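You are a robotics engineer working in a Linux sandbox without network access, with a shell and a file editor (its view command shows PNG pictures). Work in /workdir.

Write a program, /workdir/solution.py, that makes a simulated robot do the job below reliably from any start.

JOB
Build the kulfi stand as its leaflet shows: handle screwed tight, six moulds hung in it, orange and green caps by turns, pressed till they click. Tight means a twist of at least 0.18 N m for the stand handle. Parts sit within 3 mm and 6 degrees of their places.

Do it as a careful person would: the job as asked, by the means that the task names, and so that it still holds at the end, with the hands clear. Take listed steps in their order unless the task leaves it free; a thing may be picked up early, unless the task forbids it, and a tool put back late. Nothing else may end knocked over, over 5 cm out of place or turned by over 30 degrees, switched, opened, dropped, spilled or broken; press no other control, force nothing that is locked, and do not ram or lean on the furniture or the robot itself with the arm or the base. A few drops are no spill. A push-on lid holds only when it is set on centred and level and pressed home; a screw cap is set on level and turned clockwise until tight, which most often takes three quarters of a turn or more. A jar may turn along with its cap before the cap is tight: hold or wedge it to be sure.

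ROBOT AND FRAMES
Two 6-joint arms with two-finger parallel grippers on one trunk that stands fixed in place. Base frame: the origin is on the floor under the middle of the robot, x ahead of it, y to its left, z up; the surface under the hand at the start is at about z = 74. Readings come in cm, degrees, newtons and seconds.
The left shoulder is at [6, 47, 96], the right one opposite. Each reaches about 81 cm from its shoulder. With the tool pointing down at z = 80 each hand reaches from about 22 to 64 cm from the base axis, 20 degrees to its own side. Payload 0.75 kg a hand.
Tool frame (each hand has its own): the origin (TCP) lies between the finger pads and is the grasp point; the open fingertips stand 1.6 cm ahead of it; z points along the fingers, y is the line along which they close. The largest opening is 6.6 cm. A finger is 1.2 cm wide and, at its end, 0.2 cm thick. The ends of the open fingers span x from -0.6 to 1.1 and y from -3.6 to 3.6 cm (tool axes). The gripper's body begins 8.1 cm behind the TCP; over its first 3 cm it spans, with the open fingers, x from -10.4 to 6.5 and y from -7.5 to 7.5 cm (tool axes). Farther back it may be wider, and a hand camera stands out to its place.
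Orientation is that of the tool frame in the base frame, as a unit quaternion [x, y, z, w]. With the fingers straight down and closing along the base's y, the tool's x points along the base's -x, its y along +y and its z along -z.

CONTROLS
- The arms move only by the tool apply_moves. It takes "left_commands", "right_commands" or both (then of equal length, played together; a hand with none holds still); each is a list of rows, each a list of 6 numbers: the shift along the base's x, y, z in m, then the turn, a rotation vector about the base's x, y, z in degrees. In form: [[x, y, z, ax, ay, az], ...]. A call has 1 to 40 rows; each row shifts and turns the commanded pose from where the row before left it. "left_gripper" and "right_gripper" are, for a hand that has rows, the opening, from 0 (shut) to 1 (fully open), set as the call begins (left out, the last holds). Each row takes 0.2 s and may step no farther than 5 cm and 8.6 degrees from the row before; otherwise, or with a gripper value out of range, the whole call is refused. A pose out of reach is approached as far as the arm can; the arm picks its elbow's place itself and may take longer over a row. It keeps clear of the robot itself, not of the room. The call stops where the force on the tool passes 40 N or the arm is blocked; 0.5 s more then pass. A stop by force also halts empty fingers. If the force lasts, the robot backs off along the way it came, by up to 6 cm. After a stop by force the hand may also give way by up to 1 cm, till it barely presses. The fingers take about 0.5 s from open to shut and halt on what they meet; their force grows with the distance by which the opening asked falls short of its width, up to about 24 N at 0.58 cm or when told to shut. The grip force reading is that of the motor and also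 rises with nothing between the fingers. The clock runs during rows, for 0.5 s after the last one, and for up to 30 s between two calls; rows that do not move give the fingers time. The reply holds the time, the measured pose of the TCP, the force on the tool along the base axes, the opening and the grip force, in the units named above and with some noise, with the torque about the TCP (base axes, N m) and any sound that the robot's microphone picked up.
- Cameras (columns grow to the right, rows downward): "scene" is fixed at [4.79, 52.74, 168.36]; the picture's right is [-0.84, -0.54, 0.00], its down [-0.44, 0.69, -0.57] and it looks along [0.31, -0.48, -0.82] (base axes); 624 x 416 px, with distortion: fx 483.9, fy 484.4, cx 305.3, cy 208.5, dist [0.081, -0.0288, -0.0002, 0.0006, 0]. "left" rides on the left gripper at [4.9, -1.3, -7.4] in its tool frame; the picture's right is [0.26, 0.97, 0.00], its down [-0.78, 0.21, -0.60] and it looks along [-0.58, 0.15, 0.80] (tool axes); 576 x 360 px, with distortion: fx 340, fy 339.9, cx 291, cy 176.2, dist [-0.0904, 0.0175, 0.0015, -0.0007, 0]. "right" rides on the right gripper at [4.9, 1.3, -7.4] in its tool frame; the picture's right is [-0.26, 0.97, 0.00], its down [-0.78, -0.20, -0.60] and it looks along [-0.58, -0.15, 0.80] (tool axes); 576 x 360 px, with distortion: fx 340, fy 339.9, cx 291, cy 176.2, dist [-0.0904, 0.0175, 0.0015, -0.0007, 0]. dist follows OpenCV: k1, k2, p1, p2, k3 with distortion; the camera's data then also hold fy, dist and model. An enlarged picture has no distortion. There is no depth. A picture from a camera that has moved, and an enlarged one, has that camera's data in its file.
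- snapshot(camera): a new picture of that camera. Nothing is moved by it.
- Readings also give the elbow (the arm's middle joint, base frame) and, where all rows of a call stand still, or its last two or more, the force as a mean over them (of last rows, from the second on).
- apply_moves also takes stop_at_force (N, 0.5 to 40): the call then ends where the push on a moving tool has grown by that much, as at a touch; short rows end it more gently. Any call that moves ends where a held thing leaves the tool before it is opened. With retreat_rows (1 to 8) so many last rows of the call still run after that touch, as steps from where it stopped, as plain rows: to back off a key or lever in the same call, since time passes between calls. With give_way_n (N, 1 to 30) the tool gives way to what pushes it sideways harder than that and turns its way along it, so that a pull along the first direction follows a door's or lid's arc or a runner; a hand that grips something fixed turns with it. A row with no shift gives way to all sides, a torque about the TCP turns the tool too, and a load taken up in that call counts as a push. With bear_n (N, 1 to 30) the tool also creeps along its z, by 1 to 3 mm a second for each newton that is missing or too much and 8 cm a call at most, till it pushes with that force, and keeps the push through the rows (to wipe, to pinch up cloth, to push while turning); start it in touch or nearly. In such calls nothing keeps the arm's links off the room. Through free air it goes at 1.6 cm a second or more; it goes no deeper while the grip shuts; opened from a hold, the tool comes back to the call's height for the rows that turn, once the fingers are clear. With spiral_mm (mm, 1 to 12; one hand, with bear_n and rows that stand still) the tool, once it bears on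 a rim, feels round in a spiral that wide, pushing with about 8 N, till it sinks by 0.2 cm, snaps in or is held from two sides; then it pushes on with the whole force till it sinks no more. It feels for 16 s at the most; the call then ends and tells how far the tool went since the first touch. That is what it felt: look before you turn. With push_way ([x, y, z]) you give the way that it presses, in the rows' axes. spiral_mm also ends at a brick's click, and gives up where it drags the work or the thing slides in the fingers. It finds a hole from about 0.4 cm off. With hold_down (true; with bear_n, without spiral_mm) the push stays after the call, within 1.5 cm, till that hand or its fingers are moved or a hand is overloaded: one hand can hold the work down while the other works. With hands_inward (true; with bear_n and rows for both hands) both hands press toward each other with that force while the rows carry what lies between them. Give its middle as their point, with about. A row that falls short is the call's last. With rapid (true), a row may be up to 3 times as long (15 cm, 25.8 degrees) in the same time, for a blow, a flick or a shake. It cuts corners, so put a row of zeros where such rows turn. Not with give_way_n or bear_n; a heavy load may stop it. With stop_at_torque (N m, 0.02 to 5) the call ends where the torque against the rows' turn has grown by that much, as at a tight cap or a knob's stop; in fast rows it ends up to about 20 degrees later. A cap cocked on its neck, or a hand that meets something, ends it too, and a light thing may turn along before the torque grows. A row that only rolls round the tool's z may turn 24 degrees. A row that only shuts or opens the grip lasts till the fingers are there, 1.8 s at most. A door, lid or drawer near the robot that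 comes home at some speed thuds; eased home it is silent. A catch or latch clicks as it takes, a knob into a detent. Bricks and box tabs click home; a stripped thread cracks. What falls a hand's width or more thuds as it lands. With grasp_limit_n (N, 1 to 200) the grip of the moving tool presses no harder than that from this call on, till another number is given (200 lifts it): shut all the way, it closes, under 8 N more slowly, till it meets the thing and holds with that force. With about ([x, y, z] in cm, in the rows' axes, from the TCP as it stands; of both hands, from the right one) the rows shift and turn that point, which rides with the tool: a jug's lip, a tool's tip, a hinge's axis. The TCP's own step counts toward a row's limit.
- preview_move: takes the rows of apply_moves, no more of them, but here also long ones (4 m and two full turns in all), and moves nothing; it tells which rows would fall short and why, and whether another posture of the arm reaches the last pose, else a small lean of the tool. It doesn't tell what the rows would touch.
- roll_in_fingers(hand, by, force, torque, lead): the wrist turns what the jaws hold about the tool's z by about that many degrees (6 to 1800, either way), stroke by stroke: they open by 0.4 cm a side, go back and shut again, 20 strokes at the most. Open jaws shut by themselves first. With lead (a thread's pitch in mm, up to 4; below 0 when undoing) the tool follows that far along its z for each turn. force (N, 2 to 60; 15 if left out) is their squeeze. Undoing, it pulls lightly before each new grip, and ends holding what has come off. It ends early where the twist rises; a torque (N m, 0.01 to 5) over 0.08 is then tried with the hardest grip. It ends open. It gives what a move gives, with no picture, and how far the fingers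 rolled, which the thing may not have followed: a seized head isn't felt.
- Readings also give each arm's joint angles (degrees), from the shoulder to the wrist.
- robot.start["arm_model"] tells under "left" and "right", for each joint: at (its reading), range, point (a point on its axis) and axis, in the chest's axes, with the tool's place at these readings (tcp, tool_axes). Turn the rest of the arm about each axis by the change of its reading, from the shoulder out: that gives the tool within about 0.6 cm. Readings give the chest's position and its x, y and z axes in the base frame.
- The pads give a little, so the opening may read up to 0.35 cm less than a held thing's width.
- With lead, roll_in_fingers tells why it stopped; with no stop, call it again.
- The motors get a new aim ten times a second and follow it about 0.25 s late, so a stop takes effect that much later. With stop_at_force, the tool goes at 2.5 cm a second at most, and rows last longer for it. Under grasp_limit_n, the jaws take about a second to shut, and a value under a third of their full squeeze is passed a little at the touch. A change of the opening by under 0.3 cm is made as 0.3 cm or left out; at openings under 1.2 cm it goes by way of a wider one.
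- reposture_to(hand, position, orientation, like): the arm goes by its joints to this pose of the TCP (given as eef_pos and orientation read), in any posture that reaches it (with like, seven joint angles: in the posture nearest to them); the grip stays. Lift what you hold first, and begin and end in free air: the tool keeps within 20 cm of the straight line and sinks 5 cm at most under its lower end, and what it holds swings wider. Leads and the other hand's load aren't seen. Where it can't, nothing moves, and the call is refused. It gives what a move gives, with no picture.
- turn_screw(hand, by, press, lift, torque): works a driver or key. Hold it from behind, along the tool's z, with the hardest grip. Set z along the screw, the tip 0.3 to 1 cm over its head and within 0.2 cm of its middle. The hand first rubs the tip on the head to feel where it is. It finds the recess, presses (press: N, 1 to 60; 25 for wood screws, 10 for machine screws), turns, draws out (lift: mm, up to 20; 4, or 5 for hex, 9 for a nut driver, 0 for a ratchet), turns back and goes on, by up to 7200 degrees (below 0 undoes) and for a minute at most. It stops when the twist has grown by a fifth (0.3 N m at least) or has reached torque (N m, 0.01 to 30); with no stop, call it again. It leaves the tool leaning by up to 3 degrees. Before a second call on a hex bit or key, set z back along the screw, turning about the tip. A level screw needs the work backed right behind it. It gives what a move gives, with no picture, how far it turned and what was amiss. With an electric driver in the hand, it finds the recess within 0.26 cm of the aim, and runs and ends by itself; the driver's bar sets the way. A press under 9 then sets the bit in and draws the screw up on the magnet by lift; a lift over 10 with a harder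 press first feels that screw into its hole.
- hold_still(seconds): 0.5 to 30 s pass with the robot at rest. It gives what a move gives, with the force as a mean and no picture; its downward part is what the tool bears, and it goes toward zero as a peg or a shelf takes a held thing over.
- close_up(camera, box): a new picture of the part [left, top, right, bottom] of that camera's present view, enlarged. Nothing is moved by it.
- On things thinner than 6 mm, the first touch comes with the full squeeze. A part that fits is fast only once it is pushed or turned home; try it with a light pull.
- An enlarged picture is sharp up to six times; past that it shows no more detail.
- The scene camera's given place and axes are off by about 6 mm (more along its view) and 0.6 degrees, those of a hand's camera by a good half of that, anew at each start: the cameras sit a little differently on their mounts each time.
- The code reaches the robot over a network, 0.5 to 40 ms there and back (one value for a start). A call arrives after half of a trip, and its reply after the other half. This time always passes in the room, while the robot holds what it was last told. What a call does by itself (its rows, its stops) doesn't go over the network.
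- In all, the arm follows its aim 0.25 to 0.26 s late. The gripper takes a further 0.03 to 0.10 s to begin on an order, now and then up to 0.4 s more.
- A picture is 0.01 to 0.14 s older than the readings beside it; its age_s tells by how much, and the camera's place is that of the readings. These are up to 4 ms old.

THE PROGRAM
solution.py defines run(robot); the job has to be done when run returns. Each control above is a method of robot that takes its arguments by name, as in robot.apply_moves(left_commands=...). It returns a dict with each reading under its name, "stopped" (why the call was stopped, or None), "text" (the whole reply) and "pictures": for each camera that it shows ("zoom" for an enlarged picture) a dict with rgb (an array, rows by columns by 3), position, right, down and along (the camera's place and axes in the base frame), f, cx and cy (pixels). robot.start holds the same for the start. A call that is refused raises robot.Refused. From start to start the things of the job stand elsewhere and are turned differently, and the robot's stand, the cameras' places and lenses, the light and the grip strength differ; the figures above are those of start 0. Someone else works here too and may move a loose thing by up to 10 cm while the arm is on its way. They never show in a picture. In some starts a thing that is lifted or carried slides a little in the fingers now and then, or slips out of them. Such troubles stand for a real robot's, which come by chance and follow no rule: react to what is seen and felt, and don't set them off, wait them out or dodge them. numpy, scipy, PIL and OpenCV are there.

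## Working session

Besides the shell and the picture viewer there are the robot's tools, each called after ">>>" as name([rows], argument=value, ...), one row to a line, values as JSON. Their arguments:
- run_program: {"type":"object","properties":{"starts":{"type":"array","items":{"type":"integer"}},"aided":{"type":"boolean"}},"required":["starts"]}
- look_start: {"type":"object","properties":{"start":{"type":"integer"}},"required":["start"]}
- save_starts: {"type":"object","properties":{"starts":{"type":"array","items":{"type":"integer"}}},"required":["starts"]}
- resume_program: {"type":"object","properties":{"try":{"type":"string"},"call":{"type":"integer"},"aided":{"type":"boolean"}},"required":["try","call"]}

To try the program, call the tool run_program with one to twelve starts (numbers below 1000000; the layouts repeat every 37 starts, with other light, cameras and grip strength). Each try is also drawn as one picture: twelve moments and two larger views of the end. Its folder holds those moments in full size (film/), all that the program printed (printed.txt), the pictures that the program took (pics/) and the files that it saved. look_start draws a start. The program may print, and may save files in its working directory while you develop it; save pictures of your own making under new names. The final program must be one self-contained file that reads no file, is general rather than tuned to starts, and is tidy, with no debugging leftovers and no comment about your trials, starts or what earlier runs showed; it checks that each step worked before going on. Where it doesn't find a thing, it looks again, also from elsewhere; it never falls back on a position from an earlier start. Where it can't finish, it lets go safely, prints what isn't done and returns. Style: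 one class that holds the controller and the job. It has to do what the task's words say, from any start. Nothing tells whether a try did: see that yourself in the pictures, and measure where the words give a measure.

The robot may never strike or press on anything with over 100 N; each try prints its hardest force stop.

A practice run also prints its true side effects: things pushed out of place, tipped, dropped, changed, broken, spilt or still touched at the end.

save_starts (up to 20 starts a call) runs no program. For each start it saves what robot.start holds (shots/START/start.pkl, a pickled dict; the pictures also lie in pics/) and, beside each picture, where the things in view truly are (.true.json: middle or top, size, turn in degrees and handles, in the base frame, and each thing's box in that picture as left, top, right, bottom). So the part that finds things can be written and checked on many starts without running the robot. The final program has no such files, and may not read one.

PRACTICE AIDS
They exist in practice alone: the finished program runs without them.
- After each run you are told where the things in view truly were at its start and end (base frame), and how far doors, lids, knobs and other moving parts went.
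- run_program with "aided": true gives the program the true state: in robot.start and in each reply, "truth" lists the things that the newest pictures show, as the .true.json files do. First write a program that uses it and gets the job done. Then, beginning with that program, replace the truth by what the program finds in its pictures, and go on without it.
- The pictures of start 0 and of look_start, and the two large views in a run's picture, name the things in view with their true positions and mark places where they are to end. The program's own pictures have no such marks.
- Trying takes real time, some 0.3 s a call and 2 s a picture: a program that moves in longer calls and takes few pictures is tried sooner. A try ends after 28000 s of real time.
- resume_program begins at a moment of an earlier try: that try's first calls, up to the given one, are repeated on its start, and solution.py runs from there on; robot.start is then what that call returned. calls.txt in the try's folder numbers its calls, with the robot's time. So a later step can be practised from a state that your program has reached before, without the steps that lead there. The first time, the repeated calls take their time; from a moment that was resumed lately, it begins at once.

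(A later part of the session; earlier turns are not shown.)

```bash
cd /workdir; cat src/70_job.py src/90_run.py
```

```text
    # ------------------------------------------------------------ the stand

    def rod_tip(self):
        return top_of(self.part_named('foot'))

    def rod_goal(self, kind):
        """A part's seat on the rod; its way there starts high enough for the rod to show beneath it."""
        seat = point_on(self.part_named('foot'), ROD_SEATS[kind])
        hover = self.rod_tip()[2] - seat[2] + 2.2 + 0.6 * SHAPES[kind].profile[:, 0].max()
        return thing(kind, seat, np.eye(3), way=np.outer(np.linspace(1, hover, 4), UP))

    def fit_at(self, part, origin, yaw=0.0):
        part.origin, part.frame, part.place = origin, spin(2, yaw), 'fitted'

    def shift_stand(self, shift, angle=0.0):
        pivot, rotation = self.rod_tip(), spin(2, angle)
        for part in self.fitted(*PARTS):
            part.origin, part.frame = pivot + shift + rotation @ (part.origin - pivot), rotation @ part.frame

    def measure_stand(self, views, shift=0.25, yaws=(0,), places=()):
        """Moves all that is fitted to where the views show the stand, near where it was or at one of the places.

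        False if they don't show it.
        """
        foot, *riders = self.fitted(*PARTS)
        blockers = self.blockers(foot, *riders) + bodies_of(self.load(arm) for arm in self.arms if arm.held)
        riders = [seen_from(part, foot.origin, foot.frame) for part in riders]
        spread = np.diag([shift, shift, 0.25, 0.3, 0.3, 9 * shift])
        fits = [(fit(thing('foot', place, spin(2, yaw) @ foot.frame), views, spread, blockers, riders), abs(yaw))
                for place, yaw in product([foot.origin, *places], yaws if self.fitted('disc') else (0,))]
        found = max(fits, key=lambda pair: pair[0].support - 0.0003 * pair[1])[0]
        if found.support < 0.36 or found.evidence < 80:
            return False
        self.shift_stand(top_of(found) - top_of(foot), turn_of(found.frame @ foot.frame.T)[2])
        return True

    def view_stand(self, count=2):
        """Looks at the whole stand from several sides, and around it if it has been moved. Gives the views, or none."""
        for distances in ((28, 35), (36, 42), (28, 35)):
            views = self.look_at(self.rod_tip() - 2 * UP, 11, count, distances, (35, 50, 62))
            if self.measure_stand(views, 0.8, (0, 20, -20)):
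                return views
            self.search_stand()
        return []

    def search_stand(self):
        """Finds the stand anew near where it was."""
        foot, key = self.part_named('foot'), self.fitted('foot', 'disc')[-1]
        views = self.look_at(key.origin, 30, 4, (36, 42), (10, 25, 40))
        level = key.origin[2] - (BOARD_TOP if key.kind == 'disc' else TABLE)
        guesses = search([key.kind], key.origin, 12, views, rise=level)[:3] if views else []
        places = [np.r_[guess.origin[:2], foot.origin[2]] for guess in guesses]
        self.measure_stand(views, 0.6, range(-180, 180, 20), places)

    def side_views(self, arm, point):
        """Pictures of the held part and a point below it, taken by the other hand if that gets there."""
        load = self.load(arm)
        return self.look_at((point + load.origin) / 2, length(point - load.origin) / 2 + 4.5, 2, (26, 33, 42),
                            (55, 64, 72), [self.other(arm)]) or [self.picture(arm)]

    def sight(self, arm, point):
        """Measures where the stand is below the held part. False if it doesn't show where it is thought to be."""
        load, views = self.load(arm), self.side_views(arm, point)
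        disagreement = middle_of(load) - middle_of(self.measure_hold(arm, views, 0.25))
        seen = self.measure_stand(views)
        self.shift_stand(disagreement * seen)
        arm.hold.origin += disagreement @ self.tool(arm)[1]
        return seen

    def sinks_over(self, arm, tip):
        """Lowers the held part over a tip. True if it is felt and seen to go down, and a cap to stay level.

        It enters by the shoulder alone, since joints that break loose one after another would swing it aside.
        """
        dip = np.degrees(1 / length((tip - shoulder(arm.side))[:2])) * np.eye(6)[1]
        entry = self.joints_for(arm, *self.placing_pose(arm, tip + 0.15 * UP, UP))
        if not self.settle_at(arm, *self.tool(arm, entry - 0.35 * dip), arm.hold.origin, 0.11):
            return False
        way = np.linspace(0, self.load(arm).origin[2] - tip[2] + 0.55, 5)[1:]
        self.follow(arm, arm.q + np.outer(way, dip), settle=1, touching=True)
        hold = arm.hold
        for depth, most_left in ENTRY[:1] if hold.kind == 'handle' else ENTRY:
            if self.lower(arm, tip - depth * UP, UP, 0.3) > most_left or not self.still_holds(arm):
                return False
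        load = self.measure_hold(arm, [self.picture(arm)])
        arm.hold = hold
        return load.origin[2] < tip[2] - 0.35 and (tilt_of(load) < 4 or load.kind not in CAPS)

    def slip_over(self, arm, base):
        """Gets the held part onto the top of the rod or of a mould, taking aim anew till that enters it."""
        hover, hold = self.load(arm).origin[2] - top_of(base)[2], arm.hold
        for shift in PECKS:
            if not (self.sight(arm, top_of(base)) and angle_between(arm.hold.frame[:, 2], hold.frame[:, 2]) < 12):
                break
            if self.sinks_over(arm, top_of(base) + shift) or 'snap' in self.heard:
                return True
            self.glide(arm, *self.placing_pose(arm, top_of(base) + shift + hover * UP, UP), settle=1)
            if not (self.still_holds(arm) and self.measure_hold(arm, [self.picture(arm)]) and arm.sure):
                break
        return False

    # ------------------------------------------------------------ the steps of the leaflet

    def choose_site(self, foot):
        """The straight way on the table to the best site for the foot, and the loose parts that lie in that way.

        Where the right arm won't reach all moulds, there has to be room to hand caps over in front of the robot.
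        """
        loose, radius = self.others(foot)[1:], foot.shape.profile[0, 0]
        sites, _ = self.free_sites(radius + 0.3, self.obstacles(foot, *loose))
        ways = np.linspace(foot.origin * [1, 1, 0] + TABLE * UP, sites, 30)
        gaps = np.array([KDTree(skin_of(part)[:, :2]).query(ways[..., :2])[0] for part in loose]) - radius
        in_way = (gaps.min(1) < np.minimum(gaps[:, 0] - 0.1, 0.7)) | (gaps[:, -1] < 1.5)
        rims = ways[:, :, None] + (radius - 0.3) * heading(np.arange(0, 360, 15.0))
        left, right = (length((sites - shoulder(arm.side))[:, :2]) for arm in self.arms)
        handover = np.maximum(14 - length(sites[:, :2] - [self.table_edge.origin[0] + 3.5, 0]), 0) * (right > 56)
        cost = (0.1 * np.maximum(left, right) + 1.5 * np.maximum(np.minimum(left, right) - 54, 0) + 0.6 * handover
                + (self.ground(rims) > TABLE).any(2).sum(0) * 5
                + np.where(in_way, 1.5, 0.1 * np.maximum(4.5 - gaps[:, -1], 0) ** 2).sum(0))
        return ways[:, cost.argmin()], [part for part, blocks in zip(loose, in_way[:, cost.argmin()]) if blocks]

    def plan_slide(self, foot, way):
        """The cheapest grasp on the rod with which an arm follows a way, and that arm's turn along it; or None."""
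        points, options = self.obstacles(foot), []
        spot = thing('foot', foot.origin, np.eye(3), way=UP[None], misses=foot.misses)
        for arm, (hold, cost) in product(self.arms, holds_for('foot')):
            sights = bearing(way - shoulder(arm.side))
            for visit in self.visits(arm, hold, [spot]):
                visit.turns = spin(2, sights - sights[0])
                qs = self.joints_for(arm, *tool_for(hold, way, visit.turns @ visit.frame @ hold.frame))
                visit.cost, visit.laden = visit.cost + cost + np.maximum(2 - joint_room(qs).min() / 7, 0) ** 2, qs[::3]
                if joint_room(qs).min() > 1 and abs(np.diff(qs, axis=0)).max() < 15:
                    options.append(visit)
        return self.best_visit(sorted(options, key=lambda each: each.cost), points)

    def place_foot(self):
        """Slides the foot, which is too heavy to lift at arm's length, to where both hands reach it well."""
        foot = self.part_named('foot')
        for _ in range(6):
            self.free_hands()
            if not self.locate(foot):
                return False
            way, in_way = self.choose_site(foot)
            if in_way:
                area = np.concatenate([circle(place, UP, 9, 24)[0] for place in way[::3]] + [way])
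                if not self.put_aside(in_way[0], area):
                    return False
            elif length(way[-1] - way[0]) < 2 and foot.place == 'confirmed':
                self.fit_at(foot, foot.origin)
                return True
            else:
                visit = length(way[-1] - way[0]) >= 2 and self.plan_slide(foot, way)
                if visit and self.grip(foot, visit):
                    self.note_hold(visit.arm, foot)
                    tcp, frame = self.tool(visit.arm)
                    places = way + visit.turns @ (tcp - foot.origin * [1, 1, 0] - TABLE * UP) + 0.1 * UP
                    self.follow(visit.arm, self.joints_for(visit.arm, places, visit.turns @ frame), settle=1,
                                touching=True)
                    self.release(visit.arm, visit.opening)
                foot.misses += 1
                self.confirm(foot)
        return False

    def thread(self, kind):
        """Puts the sleeve, the disc or the handle on the rod."""
        part = self.part_named(kind)
        if part.place != 'hand' and self.locate(part) and self.nested(part) and self.check_seat(part):
            return True
        visit = self.deliver([part], [self.rod_goal(kind)])
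        if not visit:
            return False
        arm = visit.arm
        if self.slip_over(arm, self.part_named('foot')):
            start = self.load(arm).origin
            way = start[2] - self.rod_goal(kind).origin[2]
            for sunk in np.linspace(0, way, int(way / 1.2) + 2)[1:] if kind != 'handle' else ():
                if self.lower(arm, start - sunk * UP, UP) > 0.5:
                    break
            self.release(arm, visit.opening)
        return not arm.held and self.check_seat(part)

    def check_seat(self, part):
        """Looks whether a part sits in its place on the rod; the handle may still stand on top of its thread."""
        views, goal = self.view_stand(), self.rod_goal(part.kind)
        spread = np.diag([0.1, 0.1, 0.4, 1, 1, 6])
        guesses = [thing(part.kind, nest, spin(2, yaw))
                   for nest, yaw in product(self.nests(part.kind), (0, 20, 40) if part.kind == 'disc' else (0,))]
        found = max((fit(guess, views, spread, self.blockers(guess, part)) for guess in guesses), key=lambda f: f.support)
        above = found.origin[2] - goal.origin[2]
        if found.support * tint_of(found, views, self.blockers(found, part)) < 0.3 or not self.nested(found):
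            part.place = 'lost'
        elif above < (THREAD + 0.35 if part.kind == 'handle' else 0.35):
            self.fit_at(part, goal.origin + above * UP * (part.kind == 'handle'), bearing(found.frame[:, 0]))
        else:
            self.move_to(part, found)
            part.place = 'confirmed'
        return part.place == 'fitted'

    def roll(self, arm, to, sink=0.0, **options):
        """Turns the wrist to an angle, counted clockwise from above, while the hand sinks by so much."""
        tcp, frame = self.tool(arm, arm.aim)
        lowered = self.joints_for(arm, tcp - sink * UP, frame)
        if sink:
            self.command(arm, [arm.aim, lowered])
        return self.command(arm, [arm.aim, np.r_[arm.aim[:5], arm.side * to]], 2.8, settle=2, **options)

    def tighten(self, arm):
        """Turns the gripped handle on slowly, pressing the stand to the table. Gives the greatest twist felt."""
        twist = 0.0
        for sink in (0.4, 0.3, 0, 0.3, 0, 0.3, 0, 0):
            self.roll(arm, arm.side * arm.aim[5] + 3, sink)
            twist = max(twist, arm.torque[2])
            if twist > 2 * TIGHT:
                break
        return twist

    def screw_handle(self):
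        """Screws the handle down, stroke by stroke, till it is tight and sits on the disc's hub."""
        handle = self.part_named('handle')
        spot = thing('handle', handle.origin, np.eye(3), way=UP[None], misses=handle.misses)
        visits = [visit for arm in self.arms for visit in self.visits(arm, hold_of('handle', 7.15, 0.6, 0, 0), [spot])
                  if arm.side * visit.empty[0, 5] < -130]
        visit = self.best_visit(sorted(visits, key=lambda each: each.cost), self.obstacles(handle))
        twist = 0.0
        if visit and self.grip(handle, visit):
            arm = visit.arm
            for _ in range(10):
                if not self.roll(arm, STROKE, 0.13, stop_at_torque=0.15) or arm.torque[2] > 0.12:
                    twist = self.tighten(arm)
                if twist > 1.5 * TIGHT:
                    break
                self.set_grip(arm, visit.opening)
                self.roll(arm, -STROKE)
                self.set_grip(arm, 0, settle=1)
            self.set_grip(arm, visit.opening)
            self.withdraw(arm)
        handle.misses += 1
        self.tight = (self.check_seat(handle) and twist > 1.5 * TIGHT
                      and handle.origin[2] < self.rod_goal('handle').origin[2] + 0.3)
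        return self.tight

    def disc_holes(self):
        return self.holes()[len(RACK_HOLES):]

    def note_hung(self):
        """Counts the moulds that are seen to hang in the disc as fitted."""
        for mould, hole in product(self.unfitted('mould'), self.disc_holes()):
            def hangs():
                return length((hole - point_on(mould, HANG)) * [1, 1, 0.7]) < 0.7 and tilt_of(mould) < 7

            near = mould.place != 'hand' and length(hole - point_on(mould, HANG)) < 2
            if near and (mould.place == 'doubtful' or not hangs()):
                self.confirm(mould)
            if mould.place in ('loose', 'confirmed') and hangs():
                self.fit_at(mould, hole - HANG * UP)

    def hang_mould(self):
        """Hangs one more mould in the disc: lying ones first, wherever they get; then the far holes are filled."""
        before = len(self.fitted('mould'))
        self.note_hung()
        moulds = self.unfitted('mould')
        holes = sorted((hole for hole in self.free_holes() if length(self.disc_holes() - hole).min() < 1),
                       key=lambda hole: -length(hole - self.rack.origin))
        lying = [mould for mould in moulds if tilt_of(mould) > 45 or mould.place == 'hand']
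        standing = [mould for mould in moulds if tilt_of(mould) <= 45]
        hung = self.fitted('mould') if self.failures % 2 else []
        for parts, goals in ((lying, holes), (standing, holes[:1]), (standing, holes[1:]), (hung, holes[:1])):
            arm = parts and goals and self.fetch(parts, self.hole_spots(goals))
            if arm:
                visit = self.bring(arm, self.hole_spots(goals))
                if visit and (self.measure_stand([self.picture(arm)])
                              or self.sight(arm, point_on(visit.spot, HANG))):
                    hole = min(self.disc_holes(), key=lambda each: length(each - visit.spot.origin))
                    self.put(arm, self.hole_spots([hole])[0], visit.opening)
                break
        self.note_hung()
        return len(self.fitted('mould')) > before

    def press_home(self, arm, seat):
        """Presses a cap down ever harder till it clicks, or till the fingers slide on it."""
        seat = np.r_[self.load(arm).origin[:2], seat[2]]
        for push in np.arange(0, 30, 2.5):
            if ('snap' in self.heard or arm.force[2] > HARDEST_PRESS
                    or self.lower(arm, seat - 0.3 * UP, UP, push=push) < -0.2):
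                break
        self.lower(arm, seat + 0.1 * UP, UP)
        return 'snap' in self.heard

    def press_from_above(self, arm, cap, seat):
        """Presses a cap that lies level on its mould with the tips of the shut fingers."""
        if not self.remeasure(cap, [self.picture(arm)], 2.5) or length(cap.origin - seat) > 0.6 or tilt_of(cap) > 6:
            return False
        frame = self.tool(arm)[1]
        arm.hold = thing(cap.kind, FINGERTIP - cap.shape.height * UP @ frame, frame.T)
        self.set_grip(arm, 0)
        if self.settle_at(arm, *self.placing_pose(arm, seat + UP, UP)):
            self.press_home(arm, seat)
        self.withdraw(arm)
        return 'snap' in self.heard

    def cap_mould(self):
        """Presses a cap on one more mould, in the colour that its place in the ring asks for."""
        caps = self.fitted(*CAPS)
        bare = [mould for mould in self.fitted('mould') if all(length((cap.origin - mould.origin)[:2]) > 3 for cap in caps)]
        mould = max(bare, key=lambda each: length(each.origin - self.cap_board.origin))
        kinds = CAPS
        if caps:
            steps = angle_between(*((each.origin - self.rod_tip()) * [1, 1, 0] for each in (mould, caps[0]))) / 60
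            kinds = [CAPS[(CAPS.index(caps[0].kind) + round(steps)) % 2]]
        seat = top_of(mould) - CAP_DEPTH * UP
        goal = thing(kinds[0], seat, np.eye(3), way=np.outer([1.5, 4], UP), push=HARDEST_PRESS, misses=self.failures)
        visit = self.deliver(self.unfitted(*kinds), [goal])
        if not visit:
            return False
        arm, cap, hover = visit.arm, visit.arm.held, self.tool(visit.arm)
        self.heard = ''
        if not self.slip_over(arm, mould):
            return False
        seat = top_of(mould) - CAP_DEPTH * UP
        clicked = self.press_home(arm, seat)
        if not clicked and tilt_of(self.measure_hold(arm, self.side_views(arm, seat), 0.25)) > 8:
            self.glide(arm, *hover, settle=1)
            return False
        self.release(arm, visit.opening)
        if clicked or self.press_from_above(arm, cap, seat):
            self.fit_at(cap, seat)
        else:
            cap.place = 'doubtful'
        return cap.place == 'fitted'

    # ------------------------------------------------------------ the whole job

    def steps_left(self):
        """What is still to be done, in the leaflet's order: its description, its parts and the step that does it."""
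        steps = [('stand the foot in reach', self.unfitted('foot'), self.place_foot)]
        steps += [(f'put the {kind} on the rod', self.unfitted(kind), partial(self.thread, kind)) for kind in ROD_SEATS]
        steps += [('screw the handle tight', [] if self.tight else [self.part_named('handle')], self.screw_handle),
                  ('hang the moulds', self.unfitted('mould'), self.hang_mould),
                  ('press the caps on', self.unfitted(*CAPS), self.cap_mould),
                  ('put the mould board back', [self.rack] * bool(length(self.rack.origin - self.rack.home) > 2),
                   partial(self.slide_rack, self.rack.home))]
        return [Record(words=words, parts=parts, do=do) for words, parts, do in steps if parts]

    def inspect(self):
        """Looks the finished stand over. A cap that doesn't show in its place counts as lost."""
        views = self.view_stand(3)
        for cap in self.fitted(*CAPS) if views else ():
            found = self.rate(cap, views, cap)
            if found.rating < 0.7 or length(found.origin - cap.origin) > 0.5:
                cap.place = 'lost'
        return bool(views) and not self.steps_left()

    def assemble(self):
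        """Does one step after the other, and tries again where one fails. True once the stand is seen to be right."""
        for _ in range(60):
            steps = self.steps_left()
            if not steps and self.inspect():
                return True
            self.failures = 0 if steps and steps[0].do() else self.failures + 1
            if self.failures == 9:
                break
            if self.failures and self.fitted('foot'):
                self.view_stand()
            if self.failures in (2, 4, 6):
                self.free_hands()
            for part in steps[0].parts if steps and self.failures in (3, 6) else ():
                if part.place in ('loose', 'confirmed'):
                    part.place = 'doubtful'
        self.free_hands()
        return False

    def build(self):
        self.survey()
        self.calibrate()
        self.take_stock()
        for part in self.parts:
            self.locate(part)
        done = self.assemble()
        for arm in self.arms:
            self.travel(arm, HOME)
        if done:
            print('The kulfi stand is built.')
        else:
            print('Not done:', ', '.join(step.words for step in self.steps_left()) or 'check the finished stand')


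def run(robot):
    KulfiBuilder(robot).build()
```

```bash
cd /workdir && cat src/65_handling.py
```

```text
    # ------------------------------------------------------------ going places

    def travel(self, arm, goal):
        """Goes to a posture around everything known. False if there is no way or the arm was stopped."""
        other = self.other(arm)
        if abs(other.q - HOME).max() > 10 and other.held is None and self.crowds(arm, goal):
            self.go_round(other, HOME)
        return self.go_round(arm, goal)

    def go_round(self, arm, goal):
        for margin, speed in ((2.2, 0.9), (0.9, 0.4)):
            chain = self.route(arm, goal, margin)
            if chain is not None:
                speed *= 1 if arm.held is None else 0.7
                path = np.concatenate([self.sweep(arm, a, b, speed) for a, b in zip(chain, chain[1:])])
                arrived = self.follow(arm, path, settle=1)
                low, high = joint_play(arm.q, WEIGHTS.get(arm.held.kind, 0) if arm.held else 0)
                if arrived and (arm.astray or (abs(arm.q - arm.aim - (low + high) / 2) > (high - low) / 2 + 0.8).any()):
                    self.reposture(arm, arm.aim)
                return arrived
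        return False

    def crowds(self, arm, goal):
        """Whether the other arm is near the direct way to a posture."""
        points = skin_of_bodies(self.arm_bodies(self.other(arm)))
        for q in np.linspace(arm.q, goal, 8):
            tcp, _, _, wrist = self.links(arm, q)
            if min(length(points - tcp).min(), length(points - (tcp + wrist) / 2).min()) < 15:
                return True
        return False

    def glide(self, arm, tcp, frame, step=1.0, **options):
        """Moves the tool straight to a pose, by so many cm a row. The other hand makes way if it has to."""
        start, facing = self.tool(arm)
        rotation = turn_of(frame @ facing.T)
        count = int(max(length(tcp - start), length(rotation) / 4) / step) + 1
        shares = np.arange(1, count + 1)[:, None] / count
        path = self.joints_for(arm, start + shares * (tcp - start), turn(shares * rotation) @ facing)
        if abs(np.diff(path, axis=0, prepend=[arm.q])).max() > 30:
            return False
        return self.follow(arm, path, **options) or (
            'other arm' in self.said and self.go_round(self.other(arm), HOME) and self.follow(arm, path, **options))

    def miss_of(self, arm, tcp, frame, point):
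        """How far a point that rides with the tool is from where it would be with the tool at a pose."""
        now, facing = self.tool(arm)
        return now + facing @ point - tcp - frame @ point

    def settle_at(self, arm, tcp, frame, point=(0, 0, 0), tolerance=0.15):
        """Moves to a pose in free air, and corrects until a point on the tool is there.

        A miss along the way in which the shoulder lifts the point counts less.
        """
        lever = tcp + frame @ point - shoulder(arm.side)
        slant = np.r_[lever[:2] * -lever[2] / length(lever[:2]) ** 2, 0.75]
        for attempt in range(6):
            if not self.glide(arm, tcp, frame, settle=1):
                return False
            miss = self.miss_of(arm, tcp, frame, point)
            if (length(miss - miss[2] * slant) < tolerance * (1 + 0.15 * attempt)
                    or (length(miss) > 0.6 and unit(miss) @ arm.force > 12)):
                break
        return length(miss) < 0.7

    def set_grip(self, arm, gap, **options):
        return self.command(arm, [arm.aim] * 2, grip=gap, **options)

    # ------------------------------------------------------------ looking

    def close_picture(self, arm, point, radius):
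        """An enlarged picture of what lies around a point."""
        tcp, frame = self.tool(arm)
        lens = self.lenses[arm.side]
        view = Record(**vars(lens))
        view.eye, view.frame = tcp + frame @ lens.eye, frame @ lens.frame
        size = np.array(lens.rgb.shape[1::-1])
        half = size * min(0.5, radius * lens.focal[0] / length(point - view.eye) / size[1])
        centre = np.clip(project(view, point), half, size - half)
        return self.picture(arm, [*(centre - half), *(centre + half)] if half[1] < 0.4 * size[1] else None)

    def look_at(self, point, radius, count=2, distances=(22, 28, 35), leans=(15, 30, 45), arms=None):
        """Enlarged pictures of a place from different sides, by the free hands."""
        views = []
        arms = arms or sorted(self.arms, key=lambda each: length(shoulder(each.side) - point))
        for arm in [each for each in arms if each.held is None]:
            while len(views) < count and any(self.travel(arm, q) for q in islice(
                    self.viewpoints(arm, point, distances, leans, views), 3)):
                if arm.grip < FULL_GAP:
                    self.set_grip(arm, FULL_GAP)
                views.append(self.close_picture(arm, point, radius))
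        return views

    def move_to(self, part, found):
        part.origin, part.frame = found.origin, found.frame

    def remeasure(self, part, views, within=0.8):
        """Updates a part's pose if the views show it about where it is thought to be. Gives how sure that is, or 0."""
        found = self.rate(part, views, part)
        if found.rating < 0.8 or length(middle_of(found) - middle_of(part)) > within:
            return 0.0
        self.move_to(part, found)
        return found.rating

    def confirm(self, part):
        """Looks at a part from two sides, and at a cap for its open side. It counts as lost if it isn't there."""
        before = middle_of(part)
        views = self.look_at(before, 4 + part.shape.profile[:, 0].max())
        finds = self.candidates(part.kind, [part], views, 1, part)
        if finds and finds[0].rating > 0.8 and length(middle_of(finds[0]) - before) < 2:
            self.move_to(part, finds[0])
            if part.kind in CAPS:
                sides = [fit(side, views, 0.02 * loose_spread(side), self.blockers(part))
                         for side in (part, flipped(part))]
                self.move_to(part, max(sides, key=lambda found: (found.support - 0.4) * found.evidence))
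        rating = self.remeasure(part, views, 2.0)
        if rating:
            part.place = 'confirmed' if rating > 1 and length(middle_of(part) - before) < 0.8 else 'loose'
        elif views:
            part.place = 'lost'

    def search_for(self, part, centre):
        """Looks for a lost part around a place: as parts usually rest, then as it may have fallen."""
        views = self.look_at(centre * [1, 1, 0] + BOARD_TOP * UP, 30, 4, (36, 42), (10, 25, 40))
        centres = centre + box((-8, 8), (-8, 8), (0,))
        for ways in (((rest_poses, 0),), FALLS):
            found = self.candidates(part.kind, [thing(part.kind, nest, np.eye(3)) for nest in self.nests(part.kind)],
                                    views, 12, part)
            for way in ways:
                found += self.candidates(part.kind, self.guesses([part.kind], views, centres, *way), views, 60, part)
            for best in sorted(found, key=lambda each: -each.rating)[:3]:
                if best.rating > 0.6:
                    self.move_to(part, best)
                    self.confirm(part)
                if part.place != 'lost':
                    return

    def locate(self, part):
        """Makes sure of where a part is: looks at it, then around it, then all over the table."""
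        if part.place == 'doubtful':
            self.confirm(part)
        last = middle_of(part)
        for centre in [last, *sorted(self.table_tiles()[::2], key=lambda tile: length((tile - last)[:2]))]:
            if part.place == 'lost' and self.searches_left:
                self.searches_left -= 1
                self.search_for(part, centre)
        return part.place != 'lost'

    # ------------------------------------------------------------ taking and letting go

    def take(self, part, visit):
        """Grips a part and lifts it. False if it isn't in the hand then."""
        if self.grip(part, visit):
            return self.lift(visit.arm, part, visit.spot.way)
        part.place = 'doubtful'
        return False

    def grip(self, part, visit):
        """Looks at a part from just before the grasp, and shuts the fingers on it. False if they don't find it."""
        arm = visit.arm
        self.move_to(part, visit.spot)
        if not self.travel(arm, visit.empty[-1]):
            return False
        if abs(arm.grip - visit.opening) > 0.1:
            self.set_grip(arm, visit.opening)
        views = [self.picture(arm)]
        seen = self.remeasure(part, views)
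        if part.place != 'confirmed' and (not seen or angle_between(part.frame[:, 2], visit.spot.frame[:, 2]) > 7):
            return False
        tcp, frame = self.grasp_pose(visit, part)
        if seen and self.suits(visit, part) and self.glide(arm, tcp - 4 * frame[:, 2], frame, settle=1):
            self.remeasure(part, views + [self.picture(arm)])
            tcp, frame = self.grasp_pose(visit, part)
        free = (self.suits(visit, part) and self.settle_at(arm, tcp - 2.2 * frame[:, 2], frame)
                and self.glide(arm, tcp, frame, 0.5, settle=1, stop_at_force=22))
        if free and length(self.miss_of(arm, tcp, frame, np.zeros(3))) > 0.2:
            self.glide(arm, tcp, frame, 0.5, settle=1, touching=True)
        if free and length(self.miss_of(arm, tcp, frame, np.zeros(3))) < 0.5:
            self.set_grip(arm, 0, settle=1)
            if abs(arm.gap - width_of(visit.hold) + 0.15) < 0.45:
                return True
            self.set_grip(arm, visit.opening)
        self.withdraw(arm)
        return False

    def withdraw(self, arm):
        """Draws the open hand back along its fingers."""
        tcp, frame = self.tool(arm)
        self.glide(arm, tcp - BACK[1] * frame[:, 2], frame, 0.6)
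        self.glide(arm, tcp - BACK[-1] * frame[:, 2], frame, 1.5, settle=1)

    def grasp_pose(self, visit, found):
        """The tool pose of a planned grasp on the part as it has been found since."""
        planned = visit.frame @ visit.hold.frame
        return tool_for(visit.hold, found.origin, swing(planned[:, 2], found.frame[:, 2]) @ planned)

    def suits(self, visit, found):
        """Whether a planned grasp still suits the arm for the part as it has been found since."""
        tcp, frame = self.grasp_pose(visit, found)
        qs = self.joints_for(visit.arm, tcp - BACK[:, None] * frame[:, 2], frame)
        return (joint_room(qs).min() > -3 and abs(qs - visit.empty).max() < 25
                and self.hand_room(visit.arm, qs[0], visit.opening, self.obstacles(found)) > -0.4)

    def note_hold(self, arm, part):
        """Notes that a hand holds a part; shutting has brought it to the middle between the fingers."""
        hold = seen_from(part, *self.tool(arm))
        axis = hold.frame[:, 2]
        arm.hold = thing(part.kind, hold.origin * [1, 0, 1], swing(axis, unit(axis * [1, 0, 1])) @ hold.frame)
        arm.held, arm.width, arm.support, arm.sure, part.place = part, arm.gap, 0.0, True, 'hand'

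    def lift(self, arm, part, way):
        """Lifts a part that has just been gripped. False if it doesn't come along."""
        tcp, frame = self.tool(arm)
        self.note_hold(arm, part)
        corners = np.r_[[np.zeros(3)], way]
        shifts = np.concatenate([np.linspace(a, b, int(length(b - a) / 0.7) + 2)[1:] for a, b in zip(corners, corners[1:])])
        self.follow(arm, self.joints_for(arm, tcp + shifts, frame), settle=1)
        return self.still_holds(arm)

    def still_holds(self, arm):
        """Whether the fingers are still on the part; if not, it counts as lost from where the hand is."""
        if arm.astray:
            self.set_grip(arm, 0, settle=2)
        if arm.gap > 0.35:
            return True
        self.move_to(arm.held, self.load(arm))
        arm.held.place, arm.held = 'lost', None
        return False

    def measure_hold(self, arm, views, shifts=(0.15, 0.04, 0.15)):
        """Updates how the part sits in the fingers from pictures taken in the present pose. Gives where it is."""
        tcp, frame = self.tool(arm)
        guess, blockers = self.load(arm), self.blockers(self.load(arm))
        turns = frame * [0.7, 3, 0.7]
        spread = np.c_[np.r_[frame * shifts, np.zeros((3, 3))],
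                       np.r_[np.cross(np.radians(turns.T), middle_of(guess) - tcp).T, turns]]
        found, slid = (fit(guess, views, scale * spread, blockers) for scale in (1, 4))
        if slid.support > found.support + 0.08:
            found = slid
        if found.support < max(SURE[guess.kind] + 0.05, arm.support - 0.15):
            guesses = [thing(guess.kind, tcp + rotation @ (guess.origin - tcp) + slide * frame[:, 2], rotation @ guess.frame)
                       for rotation in turn(np.outer([-40, -20, 0, 20, 40], frame[:, 1])) for slide in (-1.3, 0, 1)]
            slid = max((fit(each, views, 3 * spread, blockers) for each in guesses), key=lambda each: each.support)
            found = slid if slid.support > found.support + 0.15 else found
        arm.hold, arm.support = seen_from(found, tcp, frame), found.support
        arm.sure = found.support > SURE[guess.kind] - 0.05 and abs(arm.gap - arm.width) < 0.7
        return found

    def release(self, arm, opening):
        """Opens the fingers and draws the hand back; gives a picture from there."""
        part = arm.held
        self.move_to(part, self.load(arm))
        self.set_grip(arm, opening)
        arm.held, part.place = None, 'loose'
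        self.withdraw(arm)
        return self.picture(arm)

    def bring(self, arm, goals):
        """Carries the held part to above the best of the goals. Gives that visit, or None."""
        self.measure_hold(arm, [self.picture(arm)])
        for _ in range(3):
            hold = arm.hold
            visit = self.plan_placing(arm, goals)
            arrived = visit and self.travel(arm, visit.laden[-1])
            if not self.still_holds(arm) or not visit:
                return None
            self.measure_hold(arm, [self.picture(arm)])
            if arrived and length(skin_of(arm.hold) - skin_of(hold)).max() < 1.2:
                return visit
        return None

    def placing_pose(self, arm, origin, axis):
        """The tool pose nearest to the present one that has the held part at an origin, along an axis."""
        frame = self.tool(arm)[1] @ arm.hold.frame
        return tool_for(arm.hold, origin, swing(frame[:, 2], axis) @ frame)

    def lower(self, arm, origin, axis, step=0.4, push=0.0):
        """Moves the held part to where it may touch something. Gives how far it stays above that."""
        self.glide(arm, *self.placing_pose(arm, origin, axis), step, settle=1, touching=True, push=push)
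        return self.load(arm).origin[2] - origin[2]

    def put(self, arm, goal, opening):
        """Lowers the held part to a spot below it, lets go, and looks where it has come to rest."""
        part = arm.held
        self.settle_at(arm, *self.placing_pose(arm, goal.origin + 2 * UP, goal.frame[:, 2]))
        self.lower(arm, goal.origin - 0.15 * UP, goal.frame[:, 2], 0.3)
        if not self.still_holds(arm):
            return False
        if not self.remeasure(part, [self.release(arm, opening)]):
            part.place = 'doubtful'
        return True

    def set_down(self, arm, goals):
        """Puts the held part down at one of the goals."""
        visit = self.bring(arm, goals)
        return bool(visit) and self.put(arm, visit.spot, visit.opening)

    def free_hands(self):
        """Puts down whatever a hand holds: on a free spot, or else gently on what is below it."""
        for arm in self.arms:
            part = arm.held
            for _ in range(2):
                if arm.held and self.still_holds(arm):
                    self.set_down(arm, self.parking_spots(part))
            if arm.held:
                tcp, frame = self.tool(arm)
                lowest = skin_of(carried(arm.hold, tcp, frame))[:, 2].min()
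                self.glide(arm, tcp - (lowest - TABLE) * UP, frame, 0.4, touching=True, stop_at_force=12)
                self.release(arm, arm.gap + 1.2)
                part.place = 'doubtful'

    def nudge(self, part):
        """Draws or rolls a part a little way under the tips of the shut fingers. False if that is of no use."""
        visit = self.plan_nudge(part)
        if not visit or not self.travel(visit.arm, visit.empty[-1]):
            return False
        arm = visit.arm
        self.set_grip(arm, 0)
        if self.settle_at(arm, visit.tcp - visit.frame[:, 2], visit.frame, tolerance=0.25):
            for shift in (0, visit.spot.way[-1]):
                self.glide(arm, visit.tcp + shift - 0.45 * UP, visit.frame, 0.3, settle=1, touching=True)
        self.withdraw(arm)
        part.place = 'doubtful'
        return True

    def slide_rack(self, place):
        """Slides the mould board to a place, gripping the rack between two free holes. True if it is seen there."""
        arm, rack, frame = self.left, self.rack, self.rack.frame @ spin(1, 180)
        shift, points = place - rack.origin, self.obstacles(rack)
        self.free_hands()
        for tcp in self.holes()[:len(RACK_HOLES)].reshape(-1, 2, 3).mean(1) - 0.2 * UP:
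            qs = self.joints_for(arm, tcp + np.array([BACK[-1] * UP, 0 * UP, shift]), frame)
            if (joint_room(qs).min() > 1 and min(self.hand_room(arm, q, 6, points) for q in qs[:2]) > 0.5
                    and self.travel(arm, qs[0])):
                break
        else:
            return False
        self.set_grip(arm, 6)
        if self.settle_at(arm, tcp + 2.5 * UP, frame) and self.glide(arm, tcp, frame, 0.5, settle=1, stop_at_force=22):
            self.set_grip(arm, 0, settle=1)
            start = self.tool(arm)[0]
            self.glide(arm, start + shift, frame, 0.4, settle=1, touching=True)
            for part in [part for part in self.others() if over_board(rack, middle_of(part))]:
                part.origin = part.origin + (self.tool(arm)[0] - start) * [1, 1, 0]
            self.set_grip(arm, 6)
        self.withdraw(arm)
        found = fit(rack, self.look_at(rack.origin, 30, 2, (36, 42)), np.diag([0.6, 0.6, 0, 0, 0, 2]))
        self.move_to(rack, found)
        for part in self.unfitted(*PARTS):
            if part.place != 'lost' and length(part.origin - rack.origin) < 35:
                part.place = 'doubtful'
        return length(rack.origin - place) < 2

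    def make_room(self, parts, goals):
        """Nudges one of the parts, or else draws the mould board away from it. False if neither is of use."""
        if any(self.nudge(part) for part in parts):
            return True
        place = self.plan_pull(parts, goals) if self.is_stuck() else None
        return place is not None and self.slide_rack(place)

    def fetch(self, parts, goals):
        """Gets one of the parts into a hand, held so that it can be put at one of the goals. Gives that arm, or None."""
        for attempt in range(9):
            for arm in self.arms:
                if any(arm.held is part for part in parts) and arm.sure and self.plan_placing(arm, goals):
                    return arm
            self.free_hands()
            found = [part for part in parts if self.locate(part)]
            plan = self.plan_move(found, goals) or (self.plan_clearing(found, goals) if self.failures else None)
            unchecked = [part for part in found if part.place == 'loose']
            if plan is None and self.failures and unchecked and not attempt:
                for part in unchecked:
                    self.confirm(part)
            elif plan is None:
                if not (self.failures and self.make_room(found, goals)):
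                    return None
            elif not self.take(plan.part, plan.take):
                plan.part.misses += 1
            elif any(plan.put.spot is goal for goal in goals):
                return plan.take.arm
            else:
                self.set_down(plan.take.arm, [plan.put.spot])
        return None

    def deliver(self, parts, goals):
        """Takes one of the parts and brings it to above one of the goals. Gives that visit, or None."""
        arm = self.fetch(parts, goals)
        visit = arm and self.bring(arm, goals)
        return visit if visit and arm.sure else None

    def put_aside(self, part, area):
        """Moves a loose part to a spot away from an area, given by points."""
        visit = self.deliver([part], self.parking_spots(part, area))
        return bool(visit) and self.put(visit.arm, visit.spot, visit.opening)
```

```bash
cd /workdir && cat src/60_planning.py
```

```text
    # ------------------------------------------------------------ planning

    def surroundings(self, arm, *but):
        """Points that the arm has to keep clear of."""
        other = self.other(arm)
        load = [skin_of(self.load(other))] if other.held else []
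        return np.concatenate([self.obstacles(*but), skin_of_bodies(self.arm_bodies(other)), *load])

    def room(self, bodies, origin, frame, points, raised=0.0):
        """How far bodies, given in a frame, stay from the points and the ground.

        Beside the mould board, where other things lie, the ground counts as raised. Elsewhere it may come closer.
        """
        extent = np.concatenate([body.corners for body in bodies])
        corners = extent @ frame.T + origin
        local = (points[points[:, 2] > corners[:, 2].min() - 3] - origin) @ frame
        for axis, (low, high) in enumerate(zip(extent.min(0) - 3, extent.max(0) + 3)):
            local = local[(local[:, axis] > low) & (local[:, axis] < high)]
        beside = (corners - self.rack.origin) @ self.rack.frame[:, 1] > BOARD[1] + 4
        above = (corners[:, 2] - self.ground(corners) - raised * beside).min()
        return min(above + np.clip(1.5 * above, 0, 0.35), *(distance_to(body, local).min(initial=3) for body in bodies))

    def hand_room(self, arm, q, gap, points):
        """The least room that fingers, gripper and forearm have in a posture."""
        tcp, frame, elbow, wrist = self.links(arm, q)
        bodies = gripper(arm.side, round(gap * 10))
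        forearm = frame_along(unit(wrist - elbow))
        return min(self.room(bodies[:2], tcp, frame, points), self.room(bodies[2:], tcp, frame, points, 4.5) - 0.3,
                   self.room([FOREARM_BODY], elbow, forearm, points[points[:, 2] > wrist[2] - 8]) - 0.5,
                   base_room(arm.side, q))

    def travel_room(self, arm, q, points):
        """The least room of the hand and what it holds; a load away from the table counts as having none."""
        room = self.hand_room(arm, q, arm.gap, points)
        if arm.held is None:
            return room
        load = carried(arm.hold, *self.tool(arm, q))
        inside = min((middle_of(load) - self.table_edge.origin) @ self.table_edge.frame[:, 0],
                     (middle_of(load) - self.cap_board.origin) @ self.cap_board.frame[:, 1] + BOARD[1] + 3)
        return min(room, inside, self.room(load.shape.bodies, load.origin, load.frame, points, 4.5))

    def route(self, arm, goal, margin):
        """The shortest chain of joint postures to the goal that keeps a margin, or None."""
        points = self.surroundings(arm)
        ends = np.array([arm.q, goal])
        tcps, frames = self.tool(arm, ends)
        inward = unit((shoulder(arm.side) - tcps) * [1, 1, 0])
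        vias = [self.joints_for(arm, tcps + up * UP + back * inward, frames) for up in (3, 7, 12, 19) for back in (0, 7)]
        vias += [self.joints_for(arm, tcps - back * frames[:, :, 2], frames) for back in (5, 12)]
        chance = np.random.default_rng(0)
        between = ends[0] + chance.random((40, 1)) * (ends[1] - ends[0])
        vias += [between + chance.normal([0, -15, -5, 0, 0, 0], [12, 12, 18, 20, 20, 20], (40, 6)), [HOME]]
        nodes = np.array([*ends] + [q for q in np.concatenate(vias)
                                    if joint_room(q) > 0 and self.travel_room(arm, q, points) > margin])
        places = self.tool(arm, nodes)[0]
        cost = (length(places[:, None] - places) + 0.15 * length(nodes[:, None] - nodes) + 3
                + 0.4 * np.maximum(places[:, 2], places[:, None, 2]) - 0.4 * TABLE)
        end_rooms = np.array([self.travel_room(arm, q, points) for q in ends])

        @lru_cache(None)
        def is_free(i, j):
            for q in self.sweep(arm, nodes[i], nodes[j], 0.4):
                needed = min(margin, (end_rooms - 0.25 + 0.15 * length(self.tool(arm, q)[0] - tcps)).min())
                if self.travel_room(arm, q, points) < needed:
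                    return False
            return True

        while True:
            before = dijkstra(cost, indices=1, return_predecessors=True)[1]
            if before[0] < 0:
                return None
            chain = [0]
            while chain[-1] != 1 and is_free(chain[-1], before[chain[-1]]):
                chain.append(before[chain[-1]])
            if chain[-1] == 1:
                return nodes[chain]
            cost[chain[-1], before[chain[-1]]] = cost[before[chain[-1]], chain[-1]] = 0

    def way_out(self, part):
        """Shifts that take a part from where it lies up into free air, first sideways if it lies under something."""
        if self.nested(part):
            return np.outer(np.linspace(1, LIFTS.get(part.kind, 4), 4), UP)
        points = self.obstacles(part)
        start = min(0.3, self.room(part.shape.bodies, part.origin + 0.5 * UP, part.frame, points))
        best, best_room = None, -np.inf
        for distance, azimuth in [(0, 0), *product((1.5, 3, 5, 7), range(0, 360, 30))]:
            aside = [0.5 * UP + share * distance * heading(azimuth) for share in (0.33, 0.67, 1)]
            way = np.array(aside[:3 if distance else 0] + [aside[-1] + up * UP for up in (0.7, 2, 4)])
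            room = min(self.room(part.shape.bodies, part.origin + shift, part.frame, points)
                       for shift in [*way, way[-1] + 2 * UP])
            if room > start - 0.15:
                return way
            if room > best_room:
                best, best_room = way, room
        return best

    def spots_of(self, part):
        """Where a part is, as spots to take it from; either end of a lying sleeve may be its top."""
        way = self.way_out(part)
        poses = [(part.origin, part.frame if part.kind == 'disc' else resting_frame(part.frame[:, 2]))]
        if part.kind == 'sleeve':
            poses.append((top_of(part), resting_frame(-part.frame[:, 2])))
        return [thing(part.kind, *pose, way=way, misses=part.misses) for pose in poses]

    def visits(self, arm, hold, spots):
        """The ways to have a held thing at one of the spots that the joints allow, cheapest first.

        Each has the postures on the way in with open fingers, and those on the way out with the thing.
        """
        found = []
        for spot in spots:
            tcps, tools = tool_for(hold, spot.origin, spot.frame @ spin(2, np.arange(0, 360, 15.0)))
            places = np.concatenate([tcps[:, None] - BACK[:, None] * tools[:, None, :, 2], tcps[:, None] + spot.way], 1)
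            qs = self.joints_for(arm, places, tools[:, None])
            spare = joint_room(qs).min(1)
            cost = (0.008 * angle_between(tools[:, :, 2], -UP) + 4 * tools[:, 2, 1] ** 2 + np.maximum(2 - spare / 7, 0) ** 2
                    + 0.001 * length(qs[:, 0] - HOME) + getattr(spot, 'cost', 0)
                    + getattr(spot, 'misses', 0) * self.chance.exponential(1.5, len(qs)))
            found += [Record(arm=arm, hold=hold, spot=spot, cost=cost[k], tcp=tcps[k], frame=tools[k],
                             empty=qs[k, :len(BACK)], laden=qs[k, len(BACK):])
                      for k in np.flatnonzero((spare > 1) & (np.ptp(qs, axis=1).max(1) < 90))]
        return sorted(found, key=lambda visit: visit.cost)

    def is_stuck(self):
        """Whether it is time for tight and unusual grasps."""
        return self.failures > 1

    def best_visit(self, visits, points, limit=np.inf):
        """The visit that is cheapest once its tightness is counted, with the opening that suits it; or None."""
        best, least = None, LEAST_ROOM[self.is_stuck()]
        for visit in visits:
            if visit.cost >= limit:
                break
            arm, width = visit.arm, width_of(visit.hold)
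            if base_room(arm.side, visit.empty[0] - joint_play(visit.empty[0], -getattr(visit.spot, 'push', 0))[0]) < 0:
                continue
            near = points[length(points - visit.tcp) < 45]
            for spare in (1.6, 1.1, 0.7):
                room = self.hand_room(arm, visit.empty[0], width + spare, near)
                for q in visit.empty[1:] if room > least else ():
                    room = min(room, self.hand_room(arm, q, width + spare, near))
                for q in visit.laden if room > least else ():
                    room = min(room, self.hand_room(arm, q, width, near))
                cost = visit.cost + max(2.4 - 4 * room, 0) ** 2 + 0.3 * (1.6 - spare)
                if room > least and cost < limit:
                    best, limit = Record(**{**vars(visit), 'cost': cost, 'opening': width + spare}), cost
                if room > spare / 2 - 0.35 or room < -0.85:
                    break
        return best

    def plan_placing(self, arm, goals):
        """The best way to put the held part at one of the goals, or a little above it if the fingers need that."""
        for rise in (0, 0.3, 0.6):
            spots = [Record(**{**vars(goal), 'origin': goal.origin + rise * UP}) for goal in goals]
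            visit = self.best_visit(self.visits(arm, arm.hold, spots), self.obstacles())
            if visit:
                return visit
        return None

    def plan_transfer(self, part, goals, limit, stops=()):
        """The first transfer in the cheapest chain that takes a part to a goal, by way of stops if need be; or None.

        The cost of a visit is worked out only when the chain that looks best so far has that visit in it.
        """
        grasps = [(arm, hold, cost / 2) for arm in self.arms for hold, cost in holds_for(part.kind, self.is_stuck())]
        places, points, known = [self.spots_of(part), goals, *([stop] for stop in stops)], self.obstacles(part), {}
        fixed = np.add.outer([0, 0] + [DETOUR_COST / 2] * len(stops), [cost for _, _, cost in grasps])
        costs = fixed + np.c_[[0.2, 0.2] + [0.8] * len(stops)]
        while True:
            cost, chain = cheapest_chain(costs)
            if cost >= limit:
                return None
            link = next((link for link in [chain[0], *chain[::-1]] if link not in known), None)
            if link is None:
                return Record(part=part, take=known[chain[0]], put=known[chain[1]], cost=cost, direct=len(chain) == 2)
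            known[link] = self.best_visit(self.visits(*grasps[link[1]][:2], places[link[0]]), points)
            costs[link] = fixed[link] + known[link].cost if known[link] else np.inf

    def free_sites(self, radius, points):
        """Level places on the table that are clear of the points within a radius, and how much more room each has."""
        edge = self.table_edge
        sites = box(np.arange(radius + 0.7, 42, 1.0), np.arange(-45, 46, 1.0), (0,)) @ edge.frame.T + edge.origin
        rims = self.ground(sites[:, None] + (radius + 0.2) * heading(np.arange(0, 360, 15.0)))
        sites[:, 2] = rims[:, 0]
        sites = sites[(np.ptp(rims, axis=1) == 0) & ((sites - self.rack.origin) @ self.rack.frame[:, 1] < BOARD[1])
                      & ((sites - self.cap_board.origin) @ self.cap_board.frame[:, 1] > -BOARD[1])]
        spare = KDTree(points[:, :2]).query(sites[:, :2])[0] - radius
        return sites[spare > 0.4], spare[spare > 0.4]

    def parking_spots(self, part, area=()):
        """Spots away from an area where a part may be put down, to be taken anew with another grasp or hand.

        A cap is stood on its rim only to turn it over.
        """
        lying = part.kind in LYING_TILTS and (part.kind not in CAPS or tilt_of(part) > 100)
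        radius = max(part.shape.height / 2 + 1 if lying else 0, part.shape.profile[:, 0].max() + 0.3)
        frames = [] if part.kind == 'mould' else [np.eye(3)]
        frames += list(spin(2, np.arange(0, 360, 45.0)) @ spin(1, LYING_TILTS[part.kind])) if lying else []
        sites, spare = self.free_sites(radius, np.array([*self.obstacles(part), *area]))
        left, right = (length((sites - shoulder(arm.side))[:, :2]) for arm in self.arms)
        cost = 0.1 * np.maximum(3 - spare, 0) ** 2 + 0.2 * np.maximum(self.table_edge.origin[0] + 10 - sites[:, 0], 0)
        spots = self.hole_spots(hole for hole in self.free_holes(part)
                                if part.kind == 'mould' and all(length((hole - point)[:2]) > 2.5 for point in area))
        for reach in [np.maximum(left, right), left, right][:len(sites)] * (2 if lying else 5):
            best = (cost + 0.1 * np.maximum(reach - 45, 0)).argmin()
            for frame in frames:
                offset = part.shape.height / 2 * frame[:, 2] * [1, 1, 0] + (part.shape.skin @ frame[2]).min() * UP
                spots.append(thing(part.kind, sites[best] - offset, frame, way=np.outer([1, 4], UP)))
            cost = cost + 5 * (length(sites - sites[best]) < (8 if lying else 4))
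        return spots

    def plan_move(self, parts, goals):
        """The cheapest transfer of one of the parts to a goal, or else to a spot from which it gets there; or None."""
        best, limit = None, MOST_COST[self.is_stuck()]
        for detours, part in product((False, True), parts):
            if detours and (limit < DETOUR_COST + 2 or (best and not best.direct)):
                break
            best = self.plan_transfer(part, goals, limit, self.parking_spots(part) if detours else ()) or best
            limit = best.cost if best else limit
        return best

    def plan_clearing(self, parts, goals):
        """The move of a loose neighbour that is in the way of taking one of the parts, or None."""
        everything, square = self.parts, box(range(-9, 10, 3), range(-9, 10, 3), (0,))
        for part in parts:
            skin = KDTree(skin_of(part))
            near = sorted((other for other in self.others(part)[1:] if other.place != 'fitted' and other.kind != 'foot'
                           and length(middle_of(other) - middle_of(part)) < 22),
                          key=lambda other: skin.query(skin_of(other))[0].min())[:4]
            for count, other in enumerate(near, 1):
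                self.parts = [each for each in everything if not any(each is gone for gone in near[:count])]
                helps = self.plan_move([part], goals)
                self.parts = everything
                if helps:
                    area = np.r_[middle_of(part) + square, middle_of(other) + square / 3]
                    return self.plan_transfer(other, self.parking_spots(other, area), MOST_COST[True])
        return None

    def plan_nudge(self, part):
        """The best stroke of the fingertips that draws a lying part to where it has more room or is nearer, or None."""
        skin, points, rolls = skin_of(part), self.obstacles(part), 45 < tilt_of(part) < 135
        if middle_of(part)[2] > BOARD_TOP + 2.6 or not (rolls or part.kind in CAPS):
            return None
        around = KDTree(points[:, :2])

        def drawback(shift):
            moved = skin + shift
            reach = min(length((middle_of(part) + shift - shoulder(arm.side))[:2]) for arm in self.arms)
            blocked = (((self.ground(moved) > moved[:, 2] + 0.5) & (self.ground(moved) > self.ground(skin))).sum() > 3
                       or moved[:, 0].min() < min(self.table_edge.origin[0] + 4, skin[:, 0].min()))
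            return max(reach - 56, 0) - min(around.query(moved[:, :2])[0].min(), 7) + 9 * blocked

        spots = []
        for (height, _, _), azimuth in product(GRIPS[part.kind] + LAST_GRIPS[part.kind][1:3] * int(rolls),
                                               range(0, 360, 90 if rolls else 30)):
            way, touch = heading(azimuth + bearing(part.frame[:, 2])), point_on(part, height)
            touch[2] = skin[length((skin - touch)[:, :2]) < (0.9 if rolls else 2), 2].max()
            gain = drawback(0 * way) - drawback(2 * way)
            if gain > 0.3:
                spots.append(thing('fingertip', touch + (-0.7 if rolls else 1.3) * way, np.eye(3), cost=8 - 3 * gain,
                                   way=np.outer([1.5, 3], way), misses=part.misses))
        visits = [visit for arm in self.arms for hold in fingertip_holds() for visit in self.visits(arm, hold, spots)]
        return self.best_visit(sorted(visits, key=lambda visit: visit.cost), np.r_[points, skin - 0.8 * UP])

    def plan_pull(self, parts, goals):
        """A place nearer to the robot for the mould board, if that frees a part that lies behind the rack; or None."""
        rack, home = self.rack, self.rack.origin
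        behind = [part for part in parts if (middle_of(part) - home) @ rack.frame[:, 0] > BOARD[0]]
        beside = [part for part in self.others() if not over_board(rack, middle_of(part))]
        rack.origin = place = rack.home - 9 * rack.frame[:, 0]
        helps = (length(place - home) > 2 and not any(over_board(rack, skin_of(part)).any() for part in beside)
                 and self.plan_move(behind, goals))
        rack.origin = home
        return place if helps else None

    def viewpoints(self, arm, point, distances, leans, seen):
        """Free postures from which the arm's camera sees a point: near the present one, unlike the views seen."""
        grid = np.array(list(product(distances, range(0, 360, 15), leans, range(0, 360, 20))), float).T
        tcps, frames = aimed_camera(arm.side, point, *grid)
        qs, eyes = self.joints_for(arm, tcps, frames), tcps + frames @ lens_place(arm.side)
        cost = (0.004 * length(qs - arm.q) + 0.02 * grid[0] + np.maximum(1 - joint_room(qs) / 12, 0)
                + 0.15 * self.chance.random(len(qs)))
        for view in seen:
            cost += 4 * np.maximum(1 - angle_between(eyes - point, view.eye - point) / 70, 0)
        other = self.other(arm)
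        bodies = bodies_of(part for part in self.others() if length(skin_of(part) - point).min() > 2.3)
        bodies += [PLATFORM, *self.leaflet, *(self.arm_bodies(other)[2:] if other.held else [])]
        points = self.surroundings(arm) if other.held else self.obstacles()
        probes = point + 1.2 * np.r_[np.zeros((1, 3)), heading(90.0 * np.arange(4)), [UP]]
        given = []
        for covered, k in product((1, 4, 6), [k for k in np.argsort(cost) if joint_room(qs[k]) > 3][:400]):
            if (all(length(qs[k] - q) > 30 for q in given) and hidden(probes, eyes[k], bodies).sum() <= covered
                    and self.hand_room(arm, qs[k], FULL_GAP, points) > 2.3):
                given.append(qs[k])
                yield qs[k]
```

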